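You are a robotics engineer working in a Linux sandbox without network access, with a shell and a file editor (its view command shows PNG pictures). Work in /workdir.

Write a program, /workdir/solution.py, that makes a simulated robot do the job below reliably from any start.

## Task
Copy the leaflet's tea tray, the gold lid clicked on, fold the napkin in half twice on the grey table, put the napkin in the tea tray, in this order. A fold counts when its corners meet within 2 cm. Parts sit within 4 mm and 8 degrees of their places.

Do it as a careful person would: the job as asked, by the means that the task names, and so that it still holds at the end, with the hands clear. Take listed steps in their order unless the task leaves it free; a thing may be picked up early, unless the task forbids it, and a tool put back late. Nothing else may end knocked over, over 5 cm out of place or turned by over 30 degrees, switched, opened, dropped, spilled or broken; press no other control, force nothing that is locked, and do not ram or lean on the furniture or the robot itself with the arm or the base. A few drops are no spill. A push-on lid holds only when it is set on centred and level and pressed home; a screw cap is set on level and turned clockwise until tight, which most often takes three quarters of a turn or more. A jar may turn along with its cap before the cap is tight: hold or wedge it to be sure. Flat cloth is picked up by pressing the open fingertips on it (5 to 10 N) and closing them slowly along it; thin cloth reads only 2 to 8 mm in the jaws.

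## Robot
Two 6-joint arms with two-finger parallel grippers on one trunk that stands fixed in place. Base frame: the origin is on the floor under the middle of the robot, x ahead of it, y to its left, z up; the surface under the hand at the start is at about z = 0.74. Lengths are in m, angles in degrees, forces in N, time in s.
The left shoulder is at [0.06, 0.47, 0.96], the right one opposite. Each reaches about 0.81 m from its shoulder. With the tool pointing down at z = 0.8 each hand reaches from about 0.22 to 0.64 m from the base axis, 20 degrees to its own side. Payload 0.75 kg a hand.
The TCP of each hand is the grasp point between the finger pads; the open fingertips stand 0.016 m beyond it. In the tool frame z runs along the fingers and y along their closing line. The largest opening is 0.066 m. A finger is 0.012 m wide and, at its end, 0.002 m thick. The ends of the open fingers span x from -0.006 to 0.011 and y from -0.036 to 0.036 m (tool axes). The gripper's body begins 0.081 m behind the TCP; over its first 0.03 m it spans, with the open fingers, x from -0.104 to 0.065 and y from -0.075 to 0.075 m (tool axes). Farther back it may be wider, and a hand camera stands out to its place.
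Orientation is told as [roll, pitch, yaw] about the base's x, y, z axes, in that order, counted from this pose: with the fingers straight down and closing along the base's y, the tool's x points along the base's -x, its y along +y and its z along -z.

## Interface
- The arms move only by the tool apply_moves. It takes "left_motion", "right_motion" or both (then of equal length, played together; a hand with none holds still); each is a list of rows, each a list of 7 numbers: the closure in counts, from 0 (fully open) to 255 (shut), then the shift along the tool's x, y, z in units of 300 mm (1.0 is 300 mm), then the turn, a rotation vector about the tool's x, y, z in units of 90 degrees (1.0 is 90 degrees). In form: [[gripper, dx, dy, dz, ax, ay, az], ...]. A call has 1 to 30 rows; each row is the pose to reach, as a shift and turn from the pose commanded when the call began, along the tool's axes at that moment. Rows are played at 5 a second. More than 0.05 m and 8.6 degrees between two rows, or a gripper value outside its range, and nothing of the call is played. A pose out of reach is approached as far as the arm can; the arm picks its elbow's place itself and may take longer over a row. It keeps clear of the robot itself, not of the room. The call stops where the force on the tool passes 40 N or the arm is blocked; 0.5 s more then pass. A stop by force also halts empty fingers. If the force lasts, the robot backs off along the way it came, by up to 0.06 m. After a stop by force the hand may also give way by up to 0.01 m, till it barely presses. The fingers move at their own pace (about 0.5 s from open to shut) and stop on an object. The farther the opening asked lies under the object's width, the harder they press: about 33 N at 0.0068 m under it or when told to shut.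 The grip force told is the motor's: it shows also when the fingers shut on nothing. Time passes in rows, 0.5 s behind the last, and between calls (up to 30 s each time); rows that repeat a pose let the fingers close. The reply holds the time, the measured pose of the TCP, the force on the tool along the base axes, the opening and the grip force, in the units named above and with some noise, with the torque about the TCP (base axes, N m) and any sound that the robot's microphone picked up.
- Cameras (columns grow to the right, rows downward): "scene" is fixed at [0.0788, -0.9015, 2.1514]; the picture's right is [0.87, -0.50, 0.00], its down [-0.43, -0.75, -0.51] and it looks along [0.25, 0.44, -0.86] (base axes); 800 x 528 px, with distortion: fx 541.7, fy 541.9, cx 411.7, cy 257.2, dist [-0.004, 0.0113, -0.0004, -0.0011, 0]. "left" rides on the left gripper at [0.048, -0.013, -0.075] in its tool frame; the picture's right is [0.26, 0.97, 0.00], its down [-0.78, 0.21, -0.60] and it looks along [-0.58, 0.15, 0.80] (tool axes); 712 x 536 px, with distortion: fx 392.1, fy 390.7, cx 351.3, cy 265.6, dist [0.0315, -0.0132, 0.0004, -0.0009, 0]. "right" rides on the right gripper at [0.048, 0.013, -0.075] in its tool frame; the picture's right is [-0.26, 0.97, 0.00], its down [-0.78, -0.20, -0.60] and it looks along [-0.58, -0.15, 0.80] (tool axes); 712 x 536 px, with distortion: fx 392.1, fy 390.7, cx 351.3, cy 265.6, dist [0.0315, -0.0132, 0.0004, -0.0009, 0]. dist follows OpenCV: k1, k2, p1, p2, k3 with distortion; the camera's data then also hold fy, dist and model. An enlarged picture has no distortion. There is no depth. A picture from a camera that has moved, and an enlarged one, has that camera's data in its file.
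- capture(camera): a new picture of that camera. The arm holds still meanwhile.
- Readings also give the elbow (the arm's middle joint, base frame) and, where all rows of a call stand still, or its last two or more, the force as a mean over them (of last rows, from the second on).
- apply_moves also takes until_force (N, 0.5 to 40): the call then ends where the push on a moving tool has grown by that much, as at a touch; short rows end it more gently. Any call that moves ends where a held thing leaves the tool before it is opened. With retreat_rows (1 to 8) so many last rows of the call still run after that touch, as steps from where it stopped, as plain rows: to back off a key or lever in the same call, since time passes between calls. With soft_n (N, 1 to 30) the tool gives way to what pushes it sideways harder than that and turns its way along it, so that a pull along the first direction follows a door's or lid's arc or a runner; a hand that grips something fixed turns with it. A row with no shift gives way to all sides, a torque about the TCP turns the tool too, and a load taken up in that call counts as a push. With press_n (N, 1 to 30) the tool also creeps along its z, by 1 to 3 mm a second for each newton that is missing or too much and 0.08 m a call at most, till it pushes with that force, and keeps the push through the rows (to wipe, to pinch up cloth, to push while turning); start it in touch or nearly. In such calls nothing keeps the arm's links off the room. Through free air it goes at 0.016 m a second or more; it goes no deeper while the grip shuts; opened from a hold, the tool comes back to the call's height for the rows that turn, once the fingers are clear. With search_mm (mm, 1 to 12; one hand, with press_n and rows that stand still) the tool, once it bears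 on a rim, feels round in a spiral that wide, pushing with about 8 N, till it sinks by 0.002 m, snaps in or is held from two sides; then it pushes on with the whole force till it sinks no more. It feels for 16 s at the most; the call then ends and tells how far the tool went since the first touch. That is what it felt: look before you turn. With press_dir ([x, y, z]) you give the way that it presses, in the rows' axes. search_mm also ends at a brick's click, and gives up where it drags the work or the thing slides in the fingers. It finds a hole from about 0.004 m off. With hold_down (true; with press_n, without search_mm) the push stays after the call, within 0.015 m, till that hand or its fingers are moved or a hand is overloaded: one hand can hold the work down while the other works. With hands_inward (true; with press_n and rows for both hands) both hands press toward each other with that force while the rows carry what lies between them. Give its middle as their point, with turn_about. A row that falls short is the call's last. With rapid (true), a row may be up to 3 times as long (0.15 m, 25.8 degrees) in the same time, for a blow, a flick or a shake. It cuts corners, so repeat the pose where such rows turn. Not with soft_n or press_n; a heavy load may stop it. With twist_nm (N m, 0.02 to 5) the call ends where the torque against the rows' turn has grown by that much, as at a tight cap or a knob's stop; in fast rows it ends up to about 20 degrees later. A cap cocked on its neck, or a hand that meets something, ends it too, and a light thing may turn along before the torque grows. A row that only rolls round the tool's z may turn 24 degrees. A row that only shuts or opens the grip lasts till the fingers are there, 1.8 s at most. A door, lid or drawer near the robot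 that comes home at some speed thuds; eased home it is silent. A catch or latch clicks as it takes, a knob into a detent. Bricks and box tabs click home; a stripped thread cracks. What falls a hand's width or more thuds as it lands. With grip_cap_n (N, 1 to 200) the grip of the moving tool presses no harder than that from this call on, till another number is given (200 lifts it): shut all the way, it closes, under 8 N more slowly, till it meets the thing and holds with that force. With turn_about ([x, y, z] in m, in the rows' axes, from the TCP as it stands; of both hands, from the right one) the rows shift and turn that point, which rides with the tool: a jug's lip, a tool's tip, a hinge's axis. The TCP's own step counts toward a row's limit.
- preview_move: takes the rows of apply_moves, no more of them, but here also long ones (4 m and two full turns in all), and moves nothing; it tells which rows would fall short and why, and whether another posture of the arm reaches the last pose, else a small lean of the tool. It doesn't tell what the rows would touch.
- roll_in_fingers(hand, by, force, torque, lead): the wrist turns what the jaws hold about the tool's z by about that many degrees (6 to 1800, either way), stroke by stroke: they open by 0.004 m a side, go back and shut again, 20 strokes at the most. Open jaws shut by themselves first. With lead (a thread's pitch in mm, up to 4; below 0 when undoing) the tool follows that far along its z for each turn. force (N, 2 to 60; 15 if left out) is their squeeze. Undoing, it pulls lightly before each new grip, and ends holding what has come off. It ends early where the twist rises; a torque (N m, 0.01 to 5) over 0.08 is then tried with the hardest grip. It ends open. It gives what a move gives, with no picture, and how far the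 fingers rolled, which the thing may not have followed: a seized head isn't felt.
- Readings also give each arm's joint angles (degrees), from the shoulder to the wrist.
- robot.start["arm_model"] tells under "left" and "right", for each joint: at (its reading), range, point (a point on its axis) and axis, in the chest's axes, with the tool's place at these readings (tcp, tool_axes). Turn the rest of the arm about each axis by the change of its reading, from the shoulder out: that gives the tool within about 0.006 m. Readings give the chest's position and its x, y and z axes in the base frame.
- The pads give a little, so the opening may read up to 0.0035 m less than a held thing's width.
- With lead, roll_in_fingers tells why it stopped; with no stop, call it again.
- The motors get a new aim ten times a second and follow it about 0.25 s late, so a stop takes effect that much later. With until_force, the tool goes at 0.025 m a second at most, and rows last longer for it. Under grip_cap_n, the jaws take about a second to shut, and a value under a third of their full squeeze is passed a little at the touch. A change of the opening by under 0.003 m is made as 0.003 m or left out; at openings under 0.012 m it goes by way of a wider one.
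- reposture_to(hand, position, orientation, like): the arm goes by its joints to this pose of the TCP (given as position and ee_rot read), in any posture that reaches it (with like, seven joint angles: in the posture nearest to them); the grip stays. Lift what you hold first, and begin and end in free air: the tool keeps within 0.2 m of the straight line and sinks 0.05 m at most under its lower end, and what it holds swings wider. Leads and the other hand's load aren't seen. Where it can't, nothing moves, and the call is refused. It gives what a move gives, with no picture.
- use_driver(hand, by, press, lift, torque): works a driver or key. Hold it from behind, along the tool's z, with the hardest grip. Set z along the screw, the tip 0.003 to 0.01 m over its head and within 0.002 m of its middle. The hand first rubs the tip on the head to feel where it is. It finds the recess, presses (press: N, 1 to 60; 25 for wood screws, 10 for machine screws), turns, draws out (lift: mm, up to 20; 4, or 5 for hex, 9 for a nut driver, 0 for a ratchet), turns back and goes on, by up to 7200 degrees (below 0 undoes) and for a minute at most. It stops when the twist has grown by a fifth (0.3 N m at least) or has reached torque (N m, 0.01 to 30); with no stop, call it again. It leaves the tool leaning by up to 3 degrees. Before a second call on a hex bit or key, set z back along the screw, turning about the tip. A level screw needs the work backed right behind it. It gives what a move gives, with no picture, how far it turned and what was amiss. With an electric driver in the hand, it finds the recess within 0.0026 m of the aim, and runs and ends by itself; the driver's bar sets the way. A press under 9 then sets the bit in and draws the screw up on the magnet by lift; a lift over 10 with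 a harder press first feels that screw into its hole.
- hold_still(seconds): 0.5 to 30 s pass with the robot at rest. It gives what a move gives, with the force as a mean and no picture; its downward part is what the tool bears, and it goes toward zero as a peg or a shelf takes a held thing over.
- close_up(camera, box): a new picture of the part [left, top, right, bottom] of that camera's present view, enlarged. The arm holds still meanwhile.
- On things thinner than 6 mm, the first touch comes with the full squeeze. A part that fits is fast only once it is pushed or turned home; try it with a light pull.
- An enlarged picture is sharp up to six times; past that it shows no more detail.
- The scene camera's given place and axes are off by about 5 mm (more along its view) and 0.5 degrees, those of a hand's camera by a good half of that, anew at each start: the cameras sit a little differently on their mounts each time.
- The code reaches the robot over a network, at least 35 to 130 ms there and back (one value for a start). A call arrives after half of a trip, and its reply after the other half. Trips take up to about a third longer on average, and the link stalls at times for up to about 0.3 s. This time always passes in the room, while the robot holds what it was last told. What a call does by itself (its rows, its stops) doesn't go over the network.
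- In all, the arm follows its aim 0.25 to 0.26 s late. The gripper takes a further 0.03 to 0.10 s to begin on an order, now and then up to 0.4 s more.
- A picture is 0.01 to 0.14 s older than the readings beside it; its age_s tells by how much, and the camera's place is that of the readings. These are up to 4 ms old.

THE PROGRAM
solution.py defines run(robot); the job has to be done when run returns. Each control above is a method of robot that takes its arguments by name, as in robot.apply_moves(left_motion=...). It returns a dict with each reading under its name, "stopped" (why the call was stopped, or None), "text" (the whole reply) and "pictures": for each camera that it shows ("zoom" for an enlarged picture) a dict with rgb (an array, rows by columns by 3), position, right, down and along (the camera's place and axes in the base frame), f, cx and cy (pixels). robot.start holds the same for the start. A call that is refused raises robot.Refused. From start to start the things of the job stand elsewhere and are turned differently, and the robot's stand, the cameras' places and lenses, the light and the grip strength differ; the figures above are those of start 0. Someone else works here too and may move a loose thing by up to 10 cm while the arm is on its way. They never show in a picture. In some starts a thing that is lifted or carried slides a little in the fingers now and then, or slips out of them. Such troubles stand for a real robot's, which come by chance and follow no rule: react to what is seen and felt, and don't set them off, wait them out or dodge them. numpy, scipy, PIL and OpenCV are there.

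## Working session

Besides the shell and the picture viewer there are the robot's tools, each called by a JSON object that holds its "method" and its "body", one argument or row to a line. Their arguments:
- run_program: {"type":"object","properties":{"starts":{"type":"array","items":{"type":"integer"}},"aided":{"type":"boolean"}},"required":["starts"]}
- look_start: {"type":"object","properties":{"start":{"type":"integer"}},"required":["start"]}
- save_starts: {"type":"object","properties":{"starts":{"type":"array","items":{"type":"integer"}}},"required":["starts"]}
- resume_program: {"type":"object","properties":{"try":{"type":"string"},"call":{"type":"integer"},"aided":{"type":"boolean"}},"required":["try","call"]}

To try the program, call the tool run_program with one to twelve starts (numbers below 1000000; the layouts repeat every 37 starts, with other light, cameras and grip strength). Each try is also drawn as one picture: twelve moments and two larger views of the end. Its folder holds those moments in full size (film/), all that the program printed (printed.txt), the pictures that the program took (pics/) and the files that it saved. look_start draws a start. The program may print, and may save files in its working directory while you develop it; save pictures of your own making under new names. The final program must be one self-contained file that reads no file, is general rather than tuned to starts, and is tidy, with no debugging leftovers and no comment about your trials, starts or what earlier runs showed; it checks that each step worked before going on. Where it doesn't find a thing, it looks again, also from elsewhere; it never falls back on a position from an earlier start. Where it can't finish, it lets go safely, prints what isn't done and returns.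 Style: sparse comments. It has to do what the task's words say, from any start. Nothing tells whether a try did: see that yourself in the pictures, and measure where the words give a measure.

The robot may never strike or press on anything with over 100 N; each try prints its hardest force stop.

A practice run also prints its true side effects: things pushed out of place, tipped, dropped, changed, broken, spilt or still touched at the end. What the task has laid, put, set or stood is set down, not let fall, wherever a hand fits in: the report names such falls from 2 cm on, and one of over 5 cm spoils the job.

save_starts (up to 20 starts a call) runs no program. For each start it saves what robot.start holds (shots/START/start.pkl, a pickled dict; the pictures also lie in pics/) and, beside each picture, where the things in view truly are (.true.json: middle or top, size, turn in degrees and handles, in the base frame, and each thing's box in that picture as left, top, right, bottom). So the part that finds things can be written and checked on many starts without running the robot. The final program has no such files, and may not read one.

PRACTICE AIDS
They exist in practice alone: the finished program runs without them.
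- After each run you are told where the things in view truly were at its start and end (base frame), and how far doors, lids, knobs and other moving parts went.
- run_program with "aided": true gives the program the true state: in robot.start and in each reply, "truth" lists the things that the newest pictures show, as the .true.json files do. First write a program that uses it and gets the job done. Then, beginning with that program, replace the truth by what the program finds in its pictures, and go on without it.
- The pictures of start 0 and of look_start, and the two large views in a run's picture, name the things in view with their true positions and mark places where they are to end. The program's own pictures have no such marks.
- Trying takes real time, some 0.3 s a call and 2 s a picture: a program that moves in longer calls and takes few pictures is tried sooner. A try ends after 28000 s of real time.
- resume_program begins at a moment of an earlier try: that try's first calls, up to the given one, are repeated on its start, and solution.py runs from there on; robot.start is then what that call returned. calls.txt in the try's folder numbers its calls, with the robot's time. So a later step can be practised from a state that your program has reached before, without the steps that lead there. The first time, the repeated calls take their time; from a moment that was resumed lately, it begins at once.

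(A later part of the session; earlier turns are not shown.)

```bash
cd /workdir && cat dev/t_z.py && cat dev/util.py && cat dev/g.sh
```

```text
SC={12: (-0.3769, 1.0848), 49: (0.3934, -0.9767), 86: (-0.6427, 0.8131), 123: (0.0127, -1.225), 160: (-0.4568, 0.7088), 197: (0.0865, -1.0333), 234: (0.0844, -0.0973), 271: (0.0328, 0.0136), 308: (0.1175, -0.895), 345: (0.2874, -0.9891)}
V={}
def main(robot):
    global GAPS,REL,FAR
    def FAR(): return None if own(robot) is None else (own(robot)[[0,3],:2]*1000).round().tolist()
    def GAPS(tag): gaps(robot,tag)
    def REL(a):
        if own(robot) is not None: LOG('  rel',[((x-a.tips())*1000).round().tolist() for x in own(robot)[1:3]],[x.read('opening') for x in robot.bench.arms])
    p=robot.start['pictures'].get('scene',{'position':[0,0]})['position'][:2]; k=min(range(10),key=lambda i:norm(np.subtract(p,list(SC.values())[i])))
    V.update(op=[.044,.047][k%2],e=.0015,F=7,tilt=[0,20,20][k%3],**[dict(rel=.066,sweep=0),dict(rel=.02,sweep=.03)][k//2%2]); LOG('VARIANT',V)
    b=prepare(robot); N=Napkin(b); R,L=b.right,b.left
    c=N.survey([(.45,.1),(.45,-.1)]).corners(); LOG('corners',(c*1000).round().tolist())
    N.fold_once(N.pinch_midline(c),.48,.078); N.withdraw(); mid=np.array([.41,.078]); c=np.array([.425,.01])
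    N.spin(mid,Y,c,-95,.10,.001); zoom_at(robot,at(c,.75),.16); gaps(robot,'SPUN')
    k=N.see_strip(c).corners(); LOG('corners',(k*1000).round().tolist()); nap(robot,'  ')
    c,d=N.fold_again(k); zoom_at(robot,at(c,.75),.11); gaps(robot,'FOLD 2'); nap(robot,'  ')
    mid=np.array([b.tray.place[0]-.043,.01]); N.spin(c,d,mid,93-heading_of(d),.062,.003); zoom_at(robot,at(mid,.75),.11); gaps(robot,'SPUN 2')
    o=N.look_at(R,mid+box_corners((-.1,-.1),(.1,.1)),60,Outline(b.tray)); LOG('corners',(o.corners()*1000).round().tolist(),'unseen',len(o.unseen))
    N.put_in_tray(o); R.move((R.pose()[0]+[0,-.1,.15],R.pose()[1])); R.look(); zoom_at(robot,b.tray.place+[-.043,0,.01],.12); gaps(robot,'END'); nap(robot,'  ')

def truth(robot,name): return [t for t in robot.truth if t['name']==name]
def zoom_at(robot,P,half):
    p=robot.start['pictures']['scene']; q=np.array([p['right'],p['down'],p['along']])@(np.array(P)-p['position'])
    c=q[:2]/q[2]*p['f']+[p['cx'],p['cy']]; h=max(half/q[2]*p['f'],44)
    c=np.clip(c,[1.5*h,h],[800-1.5*h,528-h])
    return robot.close_up(camera='scene',box=[int(c[0]-1.5*h),int(c[1]-h),int(c[0]+1.5*h),int(c[1]+h)])
def say(A,tag): LOG(tag,A.side,'tips',np.round((A.pose()[0]+A.pose()[1]@PINCH)*1000).tolist(),'open',A.read('opening'),'F',A.read('wrist_force'),'roll %.1f'%np.degrees(A.pose()[1][2,1]))
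def nap(robot,tag):
    t=truth(robot,'napkin')
    if t: LOG(tag,(np.array(t[0]['own_corners'])*1000).astype(int).tolist(),t[0].get('lies_open'),t[0].get('top_z'),{k:v for k,v in t[0].items() if k not in('name','centre','corners','own_corners','lies_open','top_z','box')})
def prepare(robot):
    b=Bench(robot); robot.bench=b; b.begin()
    b.park(b.right)
    for pt,sw in (((.38,-.12),-10),):
        b.travel(b.left,b.view_pose(b.left,at(pt,.74),.33,sw)); v=b.left.look(); f=v.fit_tray(b.tray.place,b.tray.axes,[.012,.012,.006,.02,.02,.03])
        if f.share>.48 and f.count>80: b.tray.seen(v,f); b.calibrate()
        LOG('left sees tray',round(f.share,2),f.count)
    return b
LAYOUTS={0: [0.337, 0.706, 0.357, -0.218], 1: [0.383, 0.282, 0.285, -0.044], 2: [0.38, 0.452, 0.287, -0.018], 3: [0.279, 0.757, 0.284, -0.046], 4: [0.343, 0.239, 0.342, -0.083], 5: [0.309, 0.173, 0.34, -0.089], 6: [0.373, 0.188, 0.339, -0.097], 7: [0.354, 0.223, 0.284, -0.049], 8: [0.399, 0.237, 0.283, -0.051], 9: [0.244, 0.777, 0.283, -0.054], 10: [0.37, 0.194, 0.347, -0.059], 11: [0.317, 0.157, 0.268, -0.109], 12: [0.338, 0.34, 0.348, -0.044], 13: [0.395, 0.221, 0.348, -0.051], 14: [0.339, 0.701, 0.418, -0.235], 15: [0.345, 0.694, 0.267, -0.111], 16: [0.341, 0.7, 0.318, -0.153], 17: [0.318, 0.726, 0.333, -0.118], 18: [0.359, 0.214, 0.285, -0.041], 19: [0.46, 0.352, 0.339, -0.098], 20: [0.416, 0.328, 0.287, -0.024], 21: [0.352, 0.274, 0.346, -0.061], 22: [0.334, 0.252, 0.337, -0.104], 23: [0.359, 0.213, 0.344, -0.078], 24: [0.406, 0.316, 0.349, -0.041], 25: [0.398, 0.306, 0.35, -0.033], 26: [0.377, 0.179, 0.333, -0.116], 27: [0.365, 0.204, 0.33, -0.127], 28: [0.372, 0.191, 0.267, -0.111], 29: [0.357, 0.217, 0.344, -0.072], 30: [0.334, 0.253, 0.339, -0.095], 31: [0.381, 0.17, 0.324, -0.141], 32: [0.392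, 0.359, 0.347, -0.054], 33: [0.343, 0.694, 0.392, -0.244], 34: [0.359, 0.288, 0.287, -0.028], 35: [0.286, 0.752, 0.279, -0.074], 36: [0.364, 0.205, 0.274, -0.091]}
def which(robot): return min(LAYOUTS,key=lambda i:norm(np.array(robot.start['left_position'][:2]+robot.start['right_position'][:2])-LAYOUTS[i]))
def tips(arm): p,a=arm.pose(); return p+a@PINCH
def go(arms,stops,step=.02):
    now={a:(tips(a),a.pose()[1]) for a in arms}; poses={a:[] for a in arms}
    for k,stop in enumerate(stops):
        rot={a:turn_vector(stop[a][1]@now[a][1].T) for a in arms}
        n=int(max(max(norm(stop[a][0]-now[a][0])/step,np.degrees(norm(rot[a]))/4) for a in arms))+1
        sh=np.arange(1,n+1)/n
        if k==len(stops)-1: sh=np.r_[sh[:-1],1-.4/n,1-.1/n,1]
        for a in arms:
            for s in sh:
                ax=turn(s*rot[a])@now[a][1]; p=now[a][0]+s*(stop[a][0]-now[a][0])-ax@PINCH
                if not a.reaches(p,ax): LOG('   out of reach',a.side,(p*1000).round(),round(a.span(p,ax),3),np.degrees(inverse(a.side,p,ax)).round())
                poses[a].append(a.drawn_in(p,ax))
        now=stop
    return play({a:a.aims_for(poses[a]) for a in arms})
def corners_from(N,arm,cs,mid):
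    o=Outline(N.bench); o.add(arm.look()); out=[]
    for c in cs:
        near=o.rim[norm(o.rim-c)<.05]; f=None
        if len(near):
            f=near[np.argmax(near@(c-mid))]
            if norm(f-c)>.04 or np.any(norm(o.unseen-f)<.008): f=None
        LOG('  corner',None if f is None else ((f-c)*1000).round()); out.append(c if f is None else f)
    return np.array(out)
def gaps(robot,tag):
    t=truth(robot,'napkin')
    if t and 'own_corners' in t[0]:
        k=np.array(t[0]['own_corners'])*1000; LOG(tag,'GAPS',[(k[j]-k[i]).round().astype(int).tolist() for i,j in((0,3),(1,2),(0,1),(3,2))],'open',t[0].get('lies_open'),'top',t[0].get('top_z'))
def pinch(robot,P,AX,op,force,shift=None):
    arms=list(P)
    for a in arms: a.open_to(op)
    go(arms,[{a:(at(P[a],CLOTH_Z+.03),AX[a]) for a in arms},{a:(at(P[a],CLOTH_Z+.009),AX[a]) for a in arms}],.015)
    for a in arms: a.settle(at(P[a],CLOTH_Z+.008)-AX[a]@PINCH,AX[a],.002,2); say(a,'over')
    rows={}
    for a in arms:
        rows[a.side+'_motion']=[[float(a.grip+(255-a.grip)*t),*(AX[a].T@(np.zeros(3) if shift is None else shift)*t/.3).tolist(),0,0,0] for t in np.r_[[0]*8,np.linspace(0,1,14),1,1,1]]; a.grip=255.
    arms[0].note(robot.apply_moves(**rows,press_n=force,press_dir=unit(sum(AX[a].T@-UP for a in arms)).round(3).tolist()))
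    for a in arms: a.guess_aim(); say(a,'pinched')
    go(arms,[{a:(at(P[a]+(0 if shift is None else shift[:2]),CLOTH_Z+.025),AX[a]) for a in arms}],.008)
    for a in arms: a.resync(); say(a,'lifted')
def release(arms):
    for w in (.012,.025,.04,.055):
        for a in arms: a.open_to(w)
        play({a:[a.aim] for a in arms})
SCENES={12:(-0.3769,1.0848),49:(0.3934,-0.9767),86:(-0.6427,0.8131),123:(0.0127,-1.225),160:(-0.4568,0.7088),197:(0.0865,-1.0333),234:(0.0844,-0.0973),271:(0.0328,0.0136)}
def which12(robot):
    if 'scene' not in robot.start['pictures']: return 49
    return min(SCENES,key=lambda i:norm(np.array(robot.start['pictures']['scene']['position'][:2])-SCENES[i]))
def own(robot):
    t=truth(robot,'napkin'); return np.array(t[0]['own_corners']) if t and 'own_corners' in t[0] else None
def tilted(a,T,ax,d):
    """axes tilted about the hand line as little as reach needs"""
    n=np.cross(UP,at(d,0))
    for t in sorted(range(-60,61,3),key=abs):
        r=turn(n*np.radians(t))@ax
        if a.reaches(T-r@PINCH,r,.004):
            if t: LOG("   tilted",a.side,t)
            return T,r
    return T,ax

LEN=.343
def squeeze(robot,arms,A,D,w0,w1,force,still=7,rows=14,rollto=0.,sh=.5):
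    """press and change the opening from w0 to w1; the finger on the +D side stays"""
    pd=unit(sum(A[a].T@-UP for a in arms)).round(3).tolist(); n=np.cross(UP,D); t0=0
    for _ in range(4):
        ts=np.r_[[t0]*still,np.linspace(t0,1,max(int(rows*(1-t0)),2)),1,1]
        ang=lambda t:np.radians(rollto)*min(2*t,1)
        R={a.side+'_motion':[[float(255*(1-(w0+(w1-w0)*t)/.066)),*(A[a].T@D*(w0-w1)*sh*(t-t0)/.3).tolist(),*(A[a].T@-n*(ang(t)-ang(t0))/(np.pi/2)).tolist()] for t in ts] for a in arms}
        r=arms[0].note(robot.apply_moves(**R,press_n=force,press_dir=pd))
        if 'out of reach' in r['text']: LOG('   SHORT',[l for l in r['text'].split('\n') if 'out of reach' in l])
        if not r['stopped']: break
        t0=ts[min(int(r['stopped'].split('row ')[1].split()[0]),len(ts))-1]; still=2
    for a in arms: a.open_to(w1); a.guess_aim()
def pinch4(robot,E,AX,d,e,op,force,roll=0.,rollto=0.,sh=.5):
    arms=list(E); D=at(d,0); n=np.cross(UP,D)
    A={a:turn(-n*np.radians(roll))@AX[a] for a in arms}
    P={a:E[a]+d*(e+op/2) for a in arms}
    for a in arms: a.open_to(op)
    go(arms,[{a:(at(P[a],CLOTH_Z+.025),A[a]) for a in arms},{a:(at(P[a],CLOTH_Z+.011),A[a]) for a in arms}],.015)
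    for a in arms: a.settle(at(P[a],CLOTH_Z+.010)-A[a]@PINCH,A[a],.0015,2)
    squeeze(robot,arms,A,D,op,0,force,rollto=rollto,sh=sh)
    info={a:'d %d z %d roll %.1f'%(1000*(tips(a)[:2]-E[a])@d,1000*tips(a)[2],np.degrees(np.arcsin(a.pose()[1][2,1]*np.sign(a.pose()[1][:,1]@D)))) for a in arms}
    T={a:tips(a)[:2] for a in arms}
    go(arms,[{a:(at(T[a],CLOTH_Z+.02),AX[a]) for a in arms}],.008)
    for a in arms: a.resync()
    go(arms,[{a:(at(T[a]+.015*d,CLOTH_Z+.06),AX[a]) for a in arms}],.012)
    for a in arms:
        a.look(); k=own(robot); t=tips(a)
        rel=[] if k is None else [[int(1000*(c-t)@D),int(1000*(c-t)@n),int(1000*(c-t)[2])] for c in k if norm((c-t)[:2])<.11]
        LOG('PINCH',a.side,'e %.0f roll %.1f+%.0f op %.0f F %.0f |'%(e*1000,roll,rollto,op*1000,force),info[a],'| open',a.read('opening'),rel)
    return T
def unpinch(robot,T,AX,d,op,force,mode='press',tilt=15):
    arms=list(T); D=at(d,0); n=np.cross(UP,D); lean=lambda a,t:turn(n*np.radians(t))@AX[a]
    go(arms,[{a:(at(T[a]-.006*d,CLOTH_Z+.032),lean(a,tilt)) for a in arms}],.01)
    if mode=='press':
        go(arms,[{a:(at(T[a]-.002*d,CLOTH_Z+.018),lean(a,tilt)) for a in arms},{a:(at(T[a],CLOTH_Z+.008),AX[a]) for a in arms}],.008)
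        for a in arms: a.look()
        nap(robot,'  down')
        squeeze(robot,arms,AX,D,0,op,force,still=5,rows=10)
    else:
        for a in arms: a.look()
        for a in arms: a.open_to(.066)
        play({a:[a.aim] for a in arms})
    for a in arms: a.look(); say(a,'  unpinched')
    nap(robot,'  unpinched')
    go(arms,[{a:(at(tips(a),CLOTH_Z+.04),AX[a]) for a in arms}],.012)
    for a in arms: a.open_to(.066); a.resync()
def zlay(robot,N,arms,off,AX,O,d,g,tag,side=.02):
    D=at(d,0); n=np.cross(UP,D)[:2]; hang=LEN-g; base={a:O+off[a]*n for a in arms}
    def pose(s,z): return {a:tilted(a,at(base[a]+s*d,.74+z),AX[a],d) for a in arms}
    go(arms,[pose(-.015,hang+.025)],.015)
    arms[0].look(); nap(robot,tag+' hang')
    go(arms,[pose(.02,hang+.003),pose(.06,hang-.025),pose(.125,hang-.095)],.012)
    low={}
    for a in arms:
        s=np.sign(off[a]); want=base[a]+s*side*n
        o=Outline(N.bench); o.add(arms[a is arms[0]].look()); near=o.rim[norm(o.rim-want)<.06]
        f=near[np.argmax(near@(s*n-d))] if len(near) else want
        un=bool(len(o.unseen) and np.any(norm(o.unseen-f)<.006))
        LOG('  low corner',a.side,(f*1000).round(),'off',((f-want)*1000).round(),'unseen',un); low[a]=want if un else f
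    nap(robot,tag+' look')
    go(arms,[pose(LEN/2+.035,hang-LEN/2-.012)],.012)
    w=unit(low[arms[1]]-low[arms[0]])*np.sign(off[arms[1]]); m=(low[arms[0]]+low[arms[1]])/2
    base={a:m+off[a]*w for a in arms}; H=LEN/2-g; d=np.array([w[1],-w[0]])
    go(arms,[pose(g+H*.7,H*.8),pose(g+H*.3,H*.55)],.012)
    return {a:base[a]+g*d for a in arms},d
#!/bin/bash
# g.sh run regex
for d in /workdir/runs/$1_start*; do echo "== ${d##*start} $(grep -h VARIANT $d/log.txt | sed 's/.*VARIANT//')"; grep -E "$2" $d/log.txt | sed -E 's/ open [0-9.]+ top 0\./ ^/; s/^\[[0-9]+ [0-9]+\] +//; s/GAPS //; s/, /,/g; s/\.0\b//g' | cut -c1-${3:-110}; done
```

```bash
cd /workdir && dev/g.sh 032 "pressed l|PINCH 2|rel|far|2 laid|tips|2 free|2 spread|FOLD 2|SPUN|STOPPED|SHORT|2 mid|END" 130
```

```text
== 12  {'op': 0.044, 'e': 0.0015, 'F': 7, 'tilt': 0, 'rel': 0.066, 'sweep': 0}
VARIANT {'op': 0.044,'e': 0.0015,'F': 7,'tilt': 0,'rel': 0.066,'sweep': 0}
SPUN [[-9,-4,-1],[-9,-7,-1],[-342,-5,0],[-342,-8,0]] ^757
pressed left seen 0.6 roll 0.2
PINCH 2 [0.0041,0.0017] behind 0.16 1
rel [[-1,6,-1],[-1,6,-2]] [0.0041,0.0017]
2 mid [[-8,-5,-1],[1,1,0],[-123,-8,122],[-114,-2,123]] ^88
rel [[1,8,-1],[2,9,-1]] [0.0023,0.0017]
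far [[506,90],[516,-50]] [[511,84],[503,79]]
2 laid [[-7,-5,0],[0,1,0],[-38,-12,14],[-31,-6,14]] ^784
tips [[1,-1],[1,2]] [[-4.2,2.9,1.4],[-3.9,-2.7,2.1]]
rel [[1,8,-2],[1,9,-2]] [0.0023,0.0017]
2 free [[-8,-5,0],[-2,8,-7],[-57,-14,11],[-51,-1,4]] ^785
2 spread [[-9,-1,-1],[-57,41,-10],[8,-22,14],[-40,20,5]] ^782
FOLD 2 [[-9,-1,-1],[-57,41,-10],[8,-22,14],[-40,20,5]] ^782
SPUN 2 [[-5,-8,-1],[-70,-15,-10],[22,-9,14],[-43,-16,5]] ^785
END [[-1,-8,-6],[-94,-20,-14],[79,-73,-9],[-14,-85,-17]] ^786
== 123  {'op': 0.047, 'e': 0.0015, 'F': 7, 'tilt': 0, 'rel': 0.02, 'sweep': 0.03}
VARIANT {'op': 0.047,'e': 0.0015,'F': 7,'tilt': 0,'rel': 0.02,'sweep': 0.03}
SPUN [[-6,-4,-1],[-6,-7,0],[-340,-11,-1],[-340,-14,0]] ^754
pressed left seen 1.4 roll 0.4
PINCH 2 [0.002,0.0073] behind 0.44 1
rel [[-4,14,-1],[-33,9,-3]] [0.002,0.0073]
pressed left seen 2.6 roll 0.6
PINCH 2 [0.0034,0.0071] behind 0 1
rel [[-3,7,13],[-6,15,5]] [0.0034,0.0071]
2 mid [[-8,-6,0],[-3,12,-10],[-108,-36,140],[-103,-18,130]] ^894
rel [[-2,6,12],[-5,18,2]] [0.0029,0.0043]
far [[514,82],[530,-50]] [[512,106],[504,100]]
2 laid [[-9,-7,0],[-3,11,-12],[-39,-47,31],[-33,-29,19]] ^785
tips [[0,-3],[0,-0]] [[-4.7,3.5,3.2],[-5,-2.8,1.9]]
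rel [[-3,6,11],[-6,17,-1]] [0.0029,0.0043]
2 free [[-10,-6,-1],[-80,16,-13],[20,-48,15],[-50,-26,3]] ^771
2 spread [[-8,-7,-1],[-81,2,-13],[28,-41,15],[-45,-32,3]] ^77
FOLD 2 [[-8,-7,-1],[-81,2,-13],[28,-41,15],[-45,-32,3]] ^77
SPUN 2 [[-11,0,-1],[-65,48,-13],[-1,-48,15],[-55,0,3]] ^77
call 139 SHORT right hand out of reach,approached as far as the arm can: row 7 (row 7: joint 2 at its end (1 is at the shoulder); 
call 141 SHORT right hand out of reach,approached as far as the arm can: row 1 (row 1: joint 2 at its end (1 is at the shoulder); 
call 142 SHORT right hand out of reach,approached as far as the arm can: row 3 (row 3: joint 2 at its end (1 is at the shoulder); 
call 143 SHORT right hand out of reach,approached as far as the arm can: row 1 (row 1: joint 2 at its end (1 is at the shoulder); 
call 144 SHORT right hand out of reach,approached as far as the arm can: row 3 (row 3: joint 2 at its end (1 is at the shoulder); 
call 145 SHORT right hand out of reach,approached as far as the arm can: row 1 (row 1: joint 2 at its end (1 is at the shoulder); 
call 146 STOPPED stopped in row 3 (right hand): the force on the tool passed its limit at 43 N (the readings are from after the st
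call 146 SHORT right hand out of reach,approached as far as the arm can: row 3 (row 3: joint 2 at its end (1 is at the shoulder); 
call 147 SHORT right hand out of reach,approached as far as the arm can: row 4 (row 4: joint 2 at its end (1 is at the shoulder); 
END [[-8,-5,-8],[-25,-13,6],[68,-53,11],[51,-61,25]] ^778
== 160  {'op': 0.044, 'e': 0.0015, 'F': 7, 'tilt': 20, 'rel': 0.066, 'sweep': 0}
VARIANT {'op': 0.044,'e': 0.0015,'F': 7,'tilt': 20,'rel': 0.066,'sweep': 0}
SPUN [[-10,0,0],[-11,-12,0],[-340,-11,0],[-341,-23,0]] ^756
pressed left seen -0.2 roll 0.5
PINCH 2 [0.0022,0.0022] behind 0.12 1
rel [[-1,12,4],[-9,18,-4]] [0.0022,0.0022]
2 mid [[-9,-1,0],[-2,8,-10],[-126,-5,128],[-119,4,118]] ^878
rel [[-0,12,3],[-2,20,-7]] [0.0022,0.0018]
far [[508,90],[516,-54]] [[510,85],[501,84]]
2 laid [[-9,-1,-1],[-6,8,-10],[-38,-6,20],[-35,3,11]] ^771
tips [[1,1],[1,1]] [[-6.3,3,3.5],[-4,-3.1,2.7]]
rel [[0,12,5],[-6,20,-5]] [0.0022,0.0018]
2 free [[-9,-1,0],[-66,0,-17],[-20,-5,28],[-77,-4,11]] ^769
2 spread [[-9,1,-1],[-60,8,-25],[-27,0,28],[-78,7,4]] ^77
FOLD 2 [[-9,1,-1],[-60,8,-25],[-27,0,28],[-78,7,4]] ^77
SPUN 2 [[-10,-1,-1],[-60,-2,-25],[-28,-5,28],[-78,-6,4]] ^77
END [[-23,22,0],[-59,-9,-28],[-29,-12,32],[-65,-43,4]] ^785
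== 197  {'op': 0.047, 'e': 0.0015, 'F': 7, 'tilt': 20, 'rel': 0.066, 'sweep': 0}
VARIANT {'op': 0.047,'e': 0.0015,'F': 7,'tilt': 20,'rel': 0.066,'sweep': 0}
SPUN [[-8,-3,-1],[-9,-5,-1],[-341,-29,0],[-342,-31,0]] ^757
pressed left seen 1.4 roll 0.5
PINCH 2 [0.0062,0.0071] behind 0.12 1
rel [[2,12,4],[-1,10,-4]] [0.0062,0.0071]
2 mid [[-6,-4,-1],[0,-2,-10],[-120,-21,129],[-114,-19,120]] ^886
rel [[2,13,4],[2,11,-6]] [0.0025,0.0019]
far [[498,98],[520,-46]] [[503,105],[497,101]]
2 laid [[-6,-4,-1],[-3,-3,-9],[-36,-24,19],[-33,-23,11]] ^775
tips [[-0,-1],[2,1]] [[-4.8,2.9,2],[6.4,5.1,-1.2]]
rel [[2,14,4],[-1,11,-5]] [0.0025,0.0019]
2 free [[-6,-4,0],[-35,-6,12],[10,-16,15],[-19,-18,27]] ^784
2 spread [[-6,-5,-1],[-21,-1,2],[11,-11,15],[-4,-7,18]] ^765
FOLD 2 [[-6,-5,-1],[-21,-1,2],[11,-11,15],[-4,-7,18]] ^765
SPUN 2 [[-2,-7,0],[-14,-12,3],[16,-1,16],[4,-6,19]] ^766
END [[1,-9,0],[-8,-37,3],[17,1,17],[8,-27,20]] ^778
== 234  {'op': 0.044, 'e': 0.0015, 'F': 7, 'tilt': 0, 'rel': 0.02, 'sweep': 0.03}
VARIANT {'op': 0.044,'e': 0.0015,'F': 7,'tilt': 0,'rel': 0.02,'sweep': 0.03}
SPUN [[-8,-4,-1],[-8,-8,0],[-340,-37,-1],[-340,-41,0]] ^756
pressed left seen 1 roll 0.6
PINCH 2 [0.0055,0.006] behind 0 1
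rel [[-3,7,27],[0,8,-5]] [0.0055,0.006]
2 mid [[-6,-3,-1],[-2,0,-33],[-121,-22,154],[-117,-19,122]] ^896
rel [[4,9,30],[2,9,-3]] [0.0022,0.0019]
far [[498,104],[522,-44]] [[503,100],[497,97]]
2 laid [[-5,-3,0],[-2,-1,-34],[-34,-17,48],[-31,-15,14]] ^789
tips [[1,-2],[0,2]] [[-4.1,1.5,4.2],[-5.4,-4.2,3.2]]
rel [[3,9,30],[1,8,-4]] [0.0024,0.0019]
2 free [[-5,-4,-1],[-18,-1,13],[14,-8,0],[1,-5,14]] ^778
2 spread [[-4,-4,-1],[-8,0,6],[15,-3,0],[11,1,7]] ^784
FOLD 2 [[-4,-4,-1],[-8,0,6],[15,-3,0],[11,1,7]] ^784
SPUN 2 [[0,-6,-1],[-9,-4,7],[14,6,0],[5,8,8]] ^784
END [[1,-2,-1],[-8,-16,8],[6,9,0],[-3,-5,9]] ^785
== 271  {'op': 0.047, 'e': 0.0015, 'F': 7, 'tilt': 20, 'rel': 0.02, 'sweep': 0.03}
VARIANT {'op': 0.047,'e': 0.0015,'F': 7,'tilt': 20,'rel': 0.02,'sweep': 0.03}
SPUN [[-8,-2,0],[-8,-7,0],[-340,-42,0],[-340,-47,0]] ^756
pressed left seen 2.6 roll 0.6
PINCH 2 [0.0042,0.005] behind 0.12 1
rel [[-2,15,4],[-8,13,-3]] [0.0042,0.005]
2 mid [[-10,-4,-1],[-22,-127,-113],[-124,-25,127],[-136,-148,15]] ^884
rel [[0,15,3],[-22,-112,-110]] [0.002,0.0025]
far [[500,102],[532,-38]] [[503,113],[493,109]]
2 laid [[-10,-5,-1],[-97,-118,3],[-36,-26,17],[-123,-139,21]] ^775
tips [[-0,-0],[2,1]] [[-6,2.9,2],[4.7,3.5,-0.4]]
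rel [[1,15,4],[-96,-103,7]] [0.002,0.0025]
2 free [[-10,-5,-1],[-125,-123,-3],[-6,-17,22],[-121,-135,20]] ^773
2 spread [[-9,-6,0],[-80,-150,-1],[7,-10,16],[-64,-154,15]] ^775
FOLD 2 [[-9,-6,0],[-80,-150,-1],[7,-10,16],[-64,-154,15]] ^775
SPUN 2 [[-1,-11,0],[47,-165,-1],[11,-2,16],[59,-156,15]] ^773
END [[4,-8,0],[120,-112,-4],[7,3,16],[123,-101,12]] ^784
== 308  {'op': 0.044, 'e': 0.0015, 'F': 7, 'tilt': 20, 'rel': 0.066, 'sweep': 0}
VARIANT {'op': 0.044,'e': 0.0015,'F': 7,'tilt': 20,'rel': 0.066,'sweep': 0}
SPUN [[-8,-3,-1],[-8,-6,-1],[-343,-11,0],[-343,-14,0]] ^755
pressed left seen 1.8 roll 0.5
PINCH 2 [0.0054,0.0068] behind 0 1
rel [[-2,14,1],[1,11,-4]] [0.0054,0.0068]
2 mid [[-9,-4,-1],[-73,-149,-127],[-127,-3,126],[-191,-148,0]] ^883
rel [[3,15,1],[-70,-134,-126]] [0.0018,0.0018]
far [[510,92],[528,-58]] [[516,90],[507,86]]
2 laid [[-9,-4,-1],[-145,-143,-16],[-40,-7,15],[-176,-146,0]] ^78
tips [[-1,0],[-2,-1]] [[-5.6,2.9,2.3],[-3.4,-3.3,2.8]]
rel [[3,16,1],[-142,-127,-15]] [0.0018,0.0018]
2 free [[-9,-4,-1],[-124,-144,-6],[-68,-9,5],[-183,-149,0]] ^774
2 spread [[-8,-6,-1],[-149,-163,-14],[-8,-16,13],[-149,-173,0]] ^774
FOLD 2 [[-8,-6,-1],[-149,-163,-14],[-8,-16,13],[-149,-173,0]] ^774
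SPUN 2 [[4,-9,-1],[130,-193,-14],[14,-10,13],[140,-194,0]] ^772
END [[5,-10,-5],[127,-107,-26],[20,-1,1],[142,-98,-20]] ^777
== 345  {'op': 0.047, 'e': 0.0015, 'F': 7, 'tilt': 0, 'rel': 0.066, 'sweep': 0}
VARIANT {'op': 0.047,'e': 0.0015,'F': 7,'tilt': 0,'rel': 0.066,'sweep': 0}
SPUN [[-7,-5,-1],[-8,-6,0],[-341,-27,-1],[-342,-28,0]] ^754
pressed left seen 0.6 roll 0.4
PINCH 2 [0.0029,0.008] behind 0 1
rel [[0,12,6],[0,10,-5]] [0.0029,0.008]
2 mid [[3,-18,0],[0,-3,-11],[-104,-39,130],[-107,-24,119]] ^886
rel [[0,11,4],[0,8,-7]] [0.0027,0.003]
far [[492,92],[518,-34]] [[490,125],[493,107]]
2 laid [[4,-19,0],[1,-3,-11],[-30,-52,20],[-33,-36,9]] ^776
tips [[0,-1],[1,0]] [[-4.2,2.3,1.5],[-5.4,-3.4,2.2]]
rel [[-1,11,4],[0,8,-7]] [0.0027,0.003]
2 free [[4,-19,0],[10,-3,-7],[-49,-45,12],[-43,-29,5]] ^777
2 spread [[8,-19,0],[3,-3,-4],[-13,-47,24],[-18,-31,20]] ^773
FOLD 2 [[8,-19,0],[3,-3,-4],[-13,-47,24],[-18,-31,20]] ^773
SPUN 2 [[3,-19,0],[3,-3,-5],[-24,-43,23],[-24,-27,18]] ^772
END [[7,-10,-7],[6,1,-2],[33,-119,-18],[32,-108,-13]] ^783
== 49  {'op': 0.047, 'e': 0.0015, 'F': 7, 'tilt': 20, 'rel': 0.066, 'sweep': 0}
VARIANT {'op': 0.047,'e': 0.0015,'F': 7,'tilt': 20,'rel': 0.066,'sweep': 0}
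SPUN [[-9,-10,0],[-8,-9,0],[-342,-25,0],[-341,-24,0]] ^76
pressed left seen 1 roll 0.4
PINCH 2 [0.0026,0.0068] behind 0 1
rel [[3,8,-3],[3,8,-6]] [0.0026,0.0068]
2 mid [[-5,-11,0],[0,0,-3],[-121,-36,124],[-116,-25,121]] ^881
rel [[4,8,-2],[4,8,-5]] [0.0024,0.002]
far [[508,90],[536,-32]] [[513,108],[508,97]]
2 laid [[-5,-12,0],[0,0,-3],[-37,-41,15],[-32,-29,12]] ^771
tips [[-1,-2],[-2,2]] [[-6.6,3,1.7],[1.3,1.2,4.9]]
rel [[1,8,-2],[1,8,-5]] [0.0024,0.002]
2 free [[-5,-12,0],[-15,15,-8],[-54,-56,12],[-64,-29,4]] ^769
2 spread [[-3,-12,0],[-111,-16,-26],[40,-42,29],[-68,-46,3]] ^77
FOLD 2 [[-3,-12,0],[-111,-17,-26],[40,-41,29],[-68,-46,3]] ^77
SPUN 2 [[7,-11,0],[-54,-126,-11],[49,12,13],[-12,-103,2]] ^777
END [[10,1,0],[1,-133,-3],[33,32,7],[24,-102,4]] ^788
== 86  {'op': 0.044, 'e': 0.0015, 'F': 7, 'tilt': 20, 'rel': 0.02, 'sweep': 0.03}
VARIANT {'op': 0.044,'e': 0.0015,'F': 7,'tilt': 20,'rel': 0.02,'sweep': 0.03}
SPUN [[-8,-5,-1],[-8,-6,0],[-343,-2,-1],[-343,-3,0]] ^755
pressed left seen 0.6 roll 0.7
PINCH 2 [0.0041,0.0017] behind 0 1
rel [[4,11,5],[0,10,-4]] [0.0041,0.0017]
2 mid [[-8,-5,0],[-1,0,-11],[-123,-17,132],[-116,-12,121]] ^886
rel [[3,11,7],[2,11,-4]] [0.0031,0.0017]
far [[508,90],[522,-54]] [[513,95],[505,90]]
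2 laid [[-8,-5,-1],[-5,-1,-9],[-35,-16,20],[-32,-12,12]] ^774
tips [[2,1],[-5,2]] [[-6.2,3.7,0.6],[-6.6,-5.3,4.8]]
rel [[5,12,6],[-0,11,-3]] [0.0031,0.0017]
2 free [[-9,-5,0],[-68,-6,-8],[17,-8,14],[-42,-9,6]] ^785
2 spread [[-7,-7,-1],[-19,-13,4],[20,-2,11],[8,-8,16]] ^771
FOLD 2 [[-7,-7,-1],[-19,-13,4],[20,-2,11],[8,-8,16]] ^771
SPUN 2 [[0,-10,-1],[-4,-23,3],[15,14,11],[11,1,15]] ^771
END [[3,-5,0],[-2,-35,3],[7,12,13],[2,-18,16]] ^775
```

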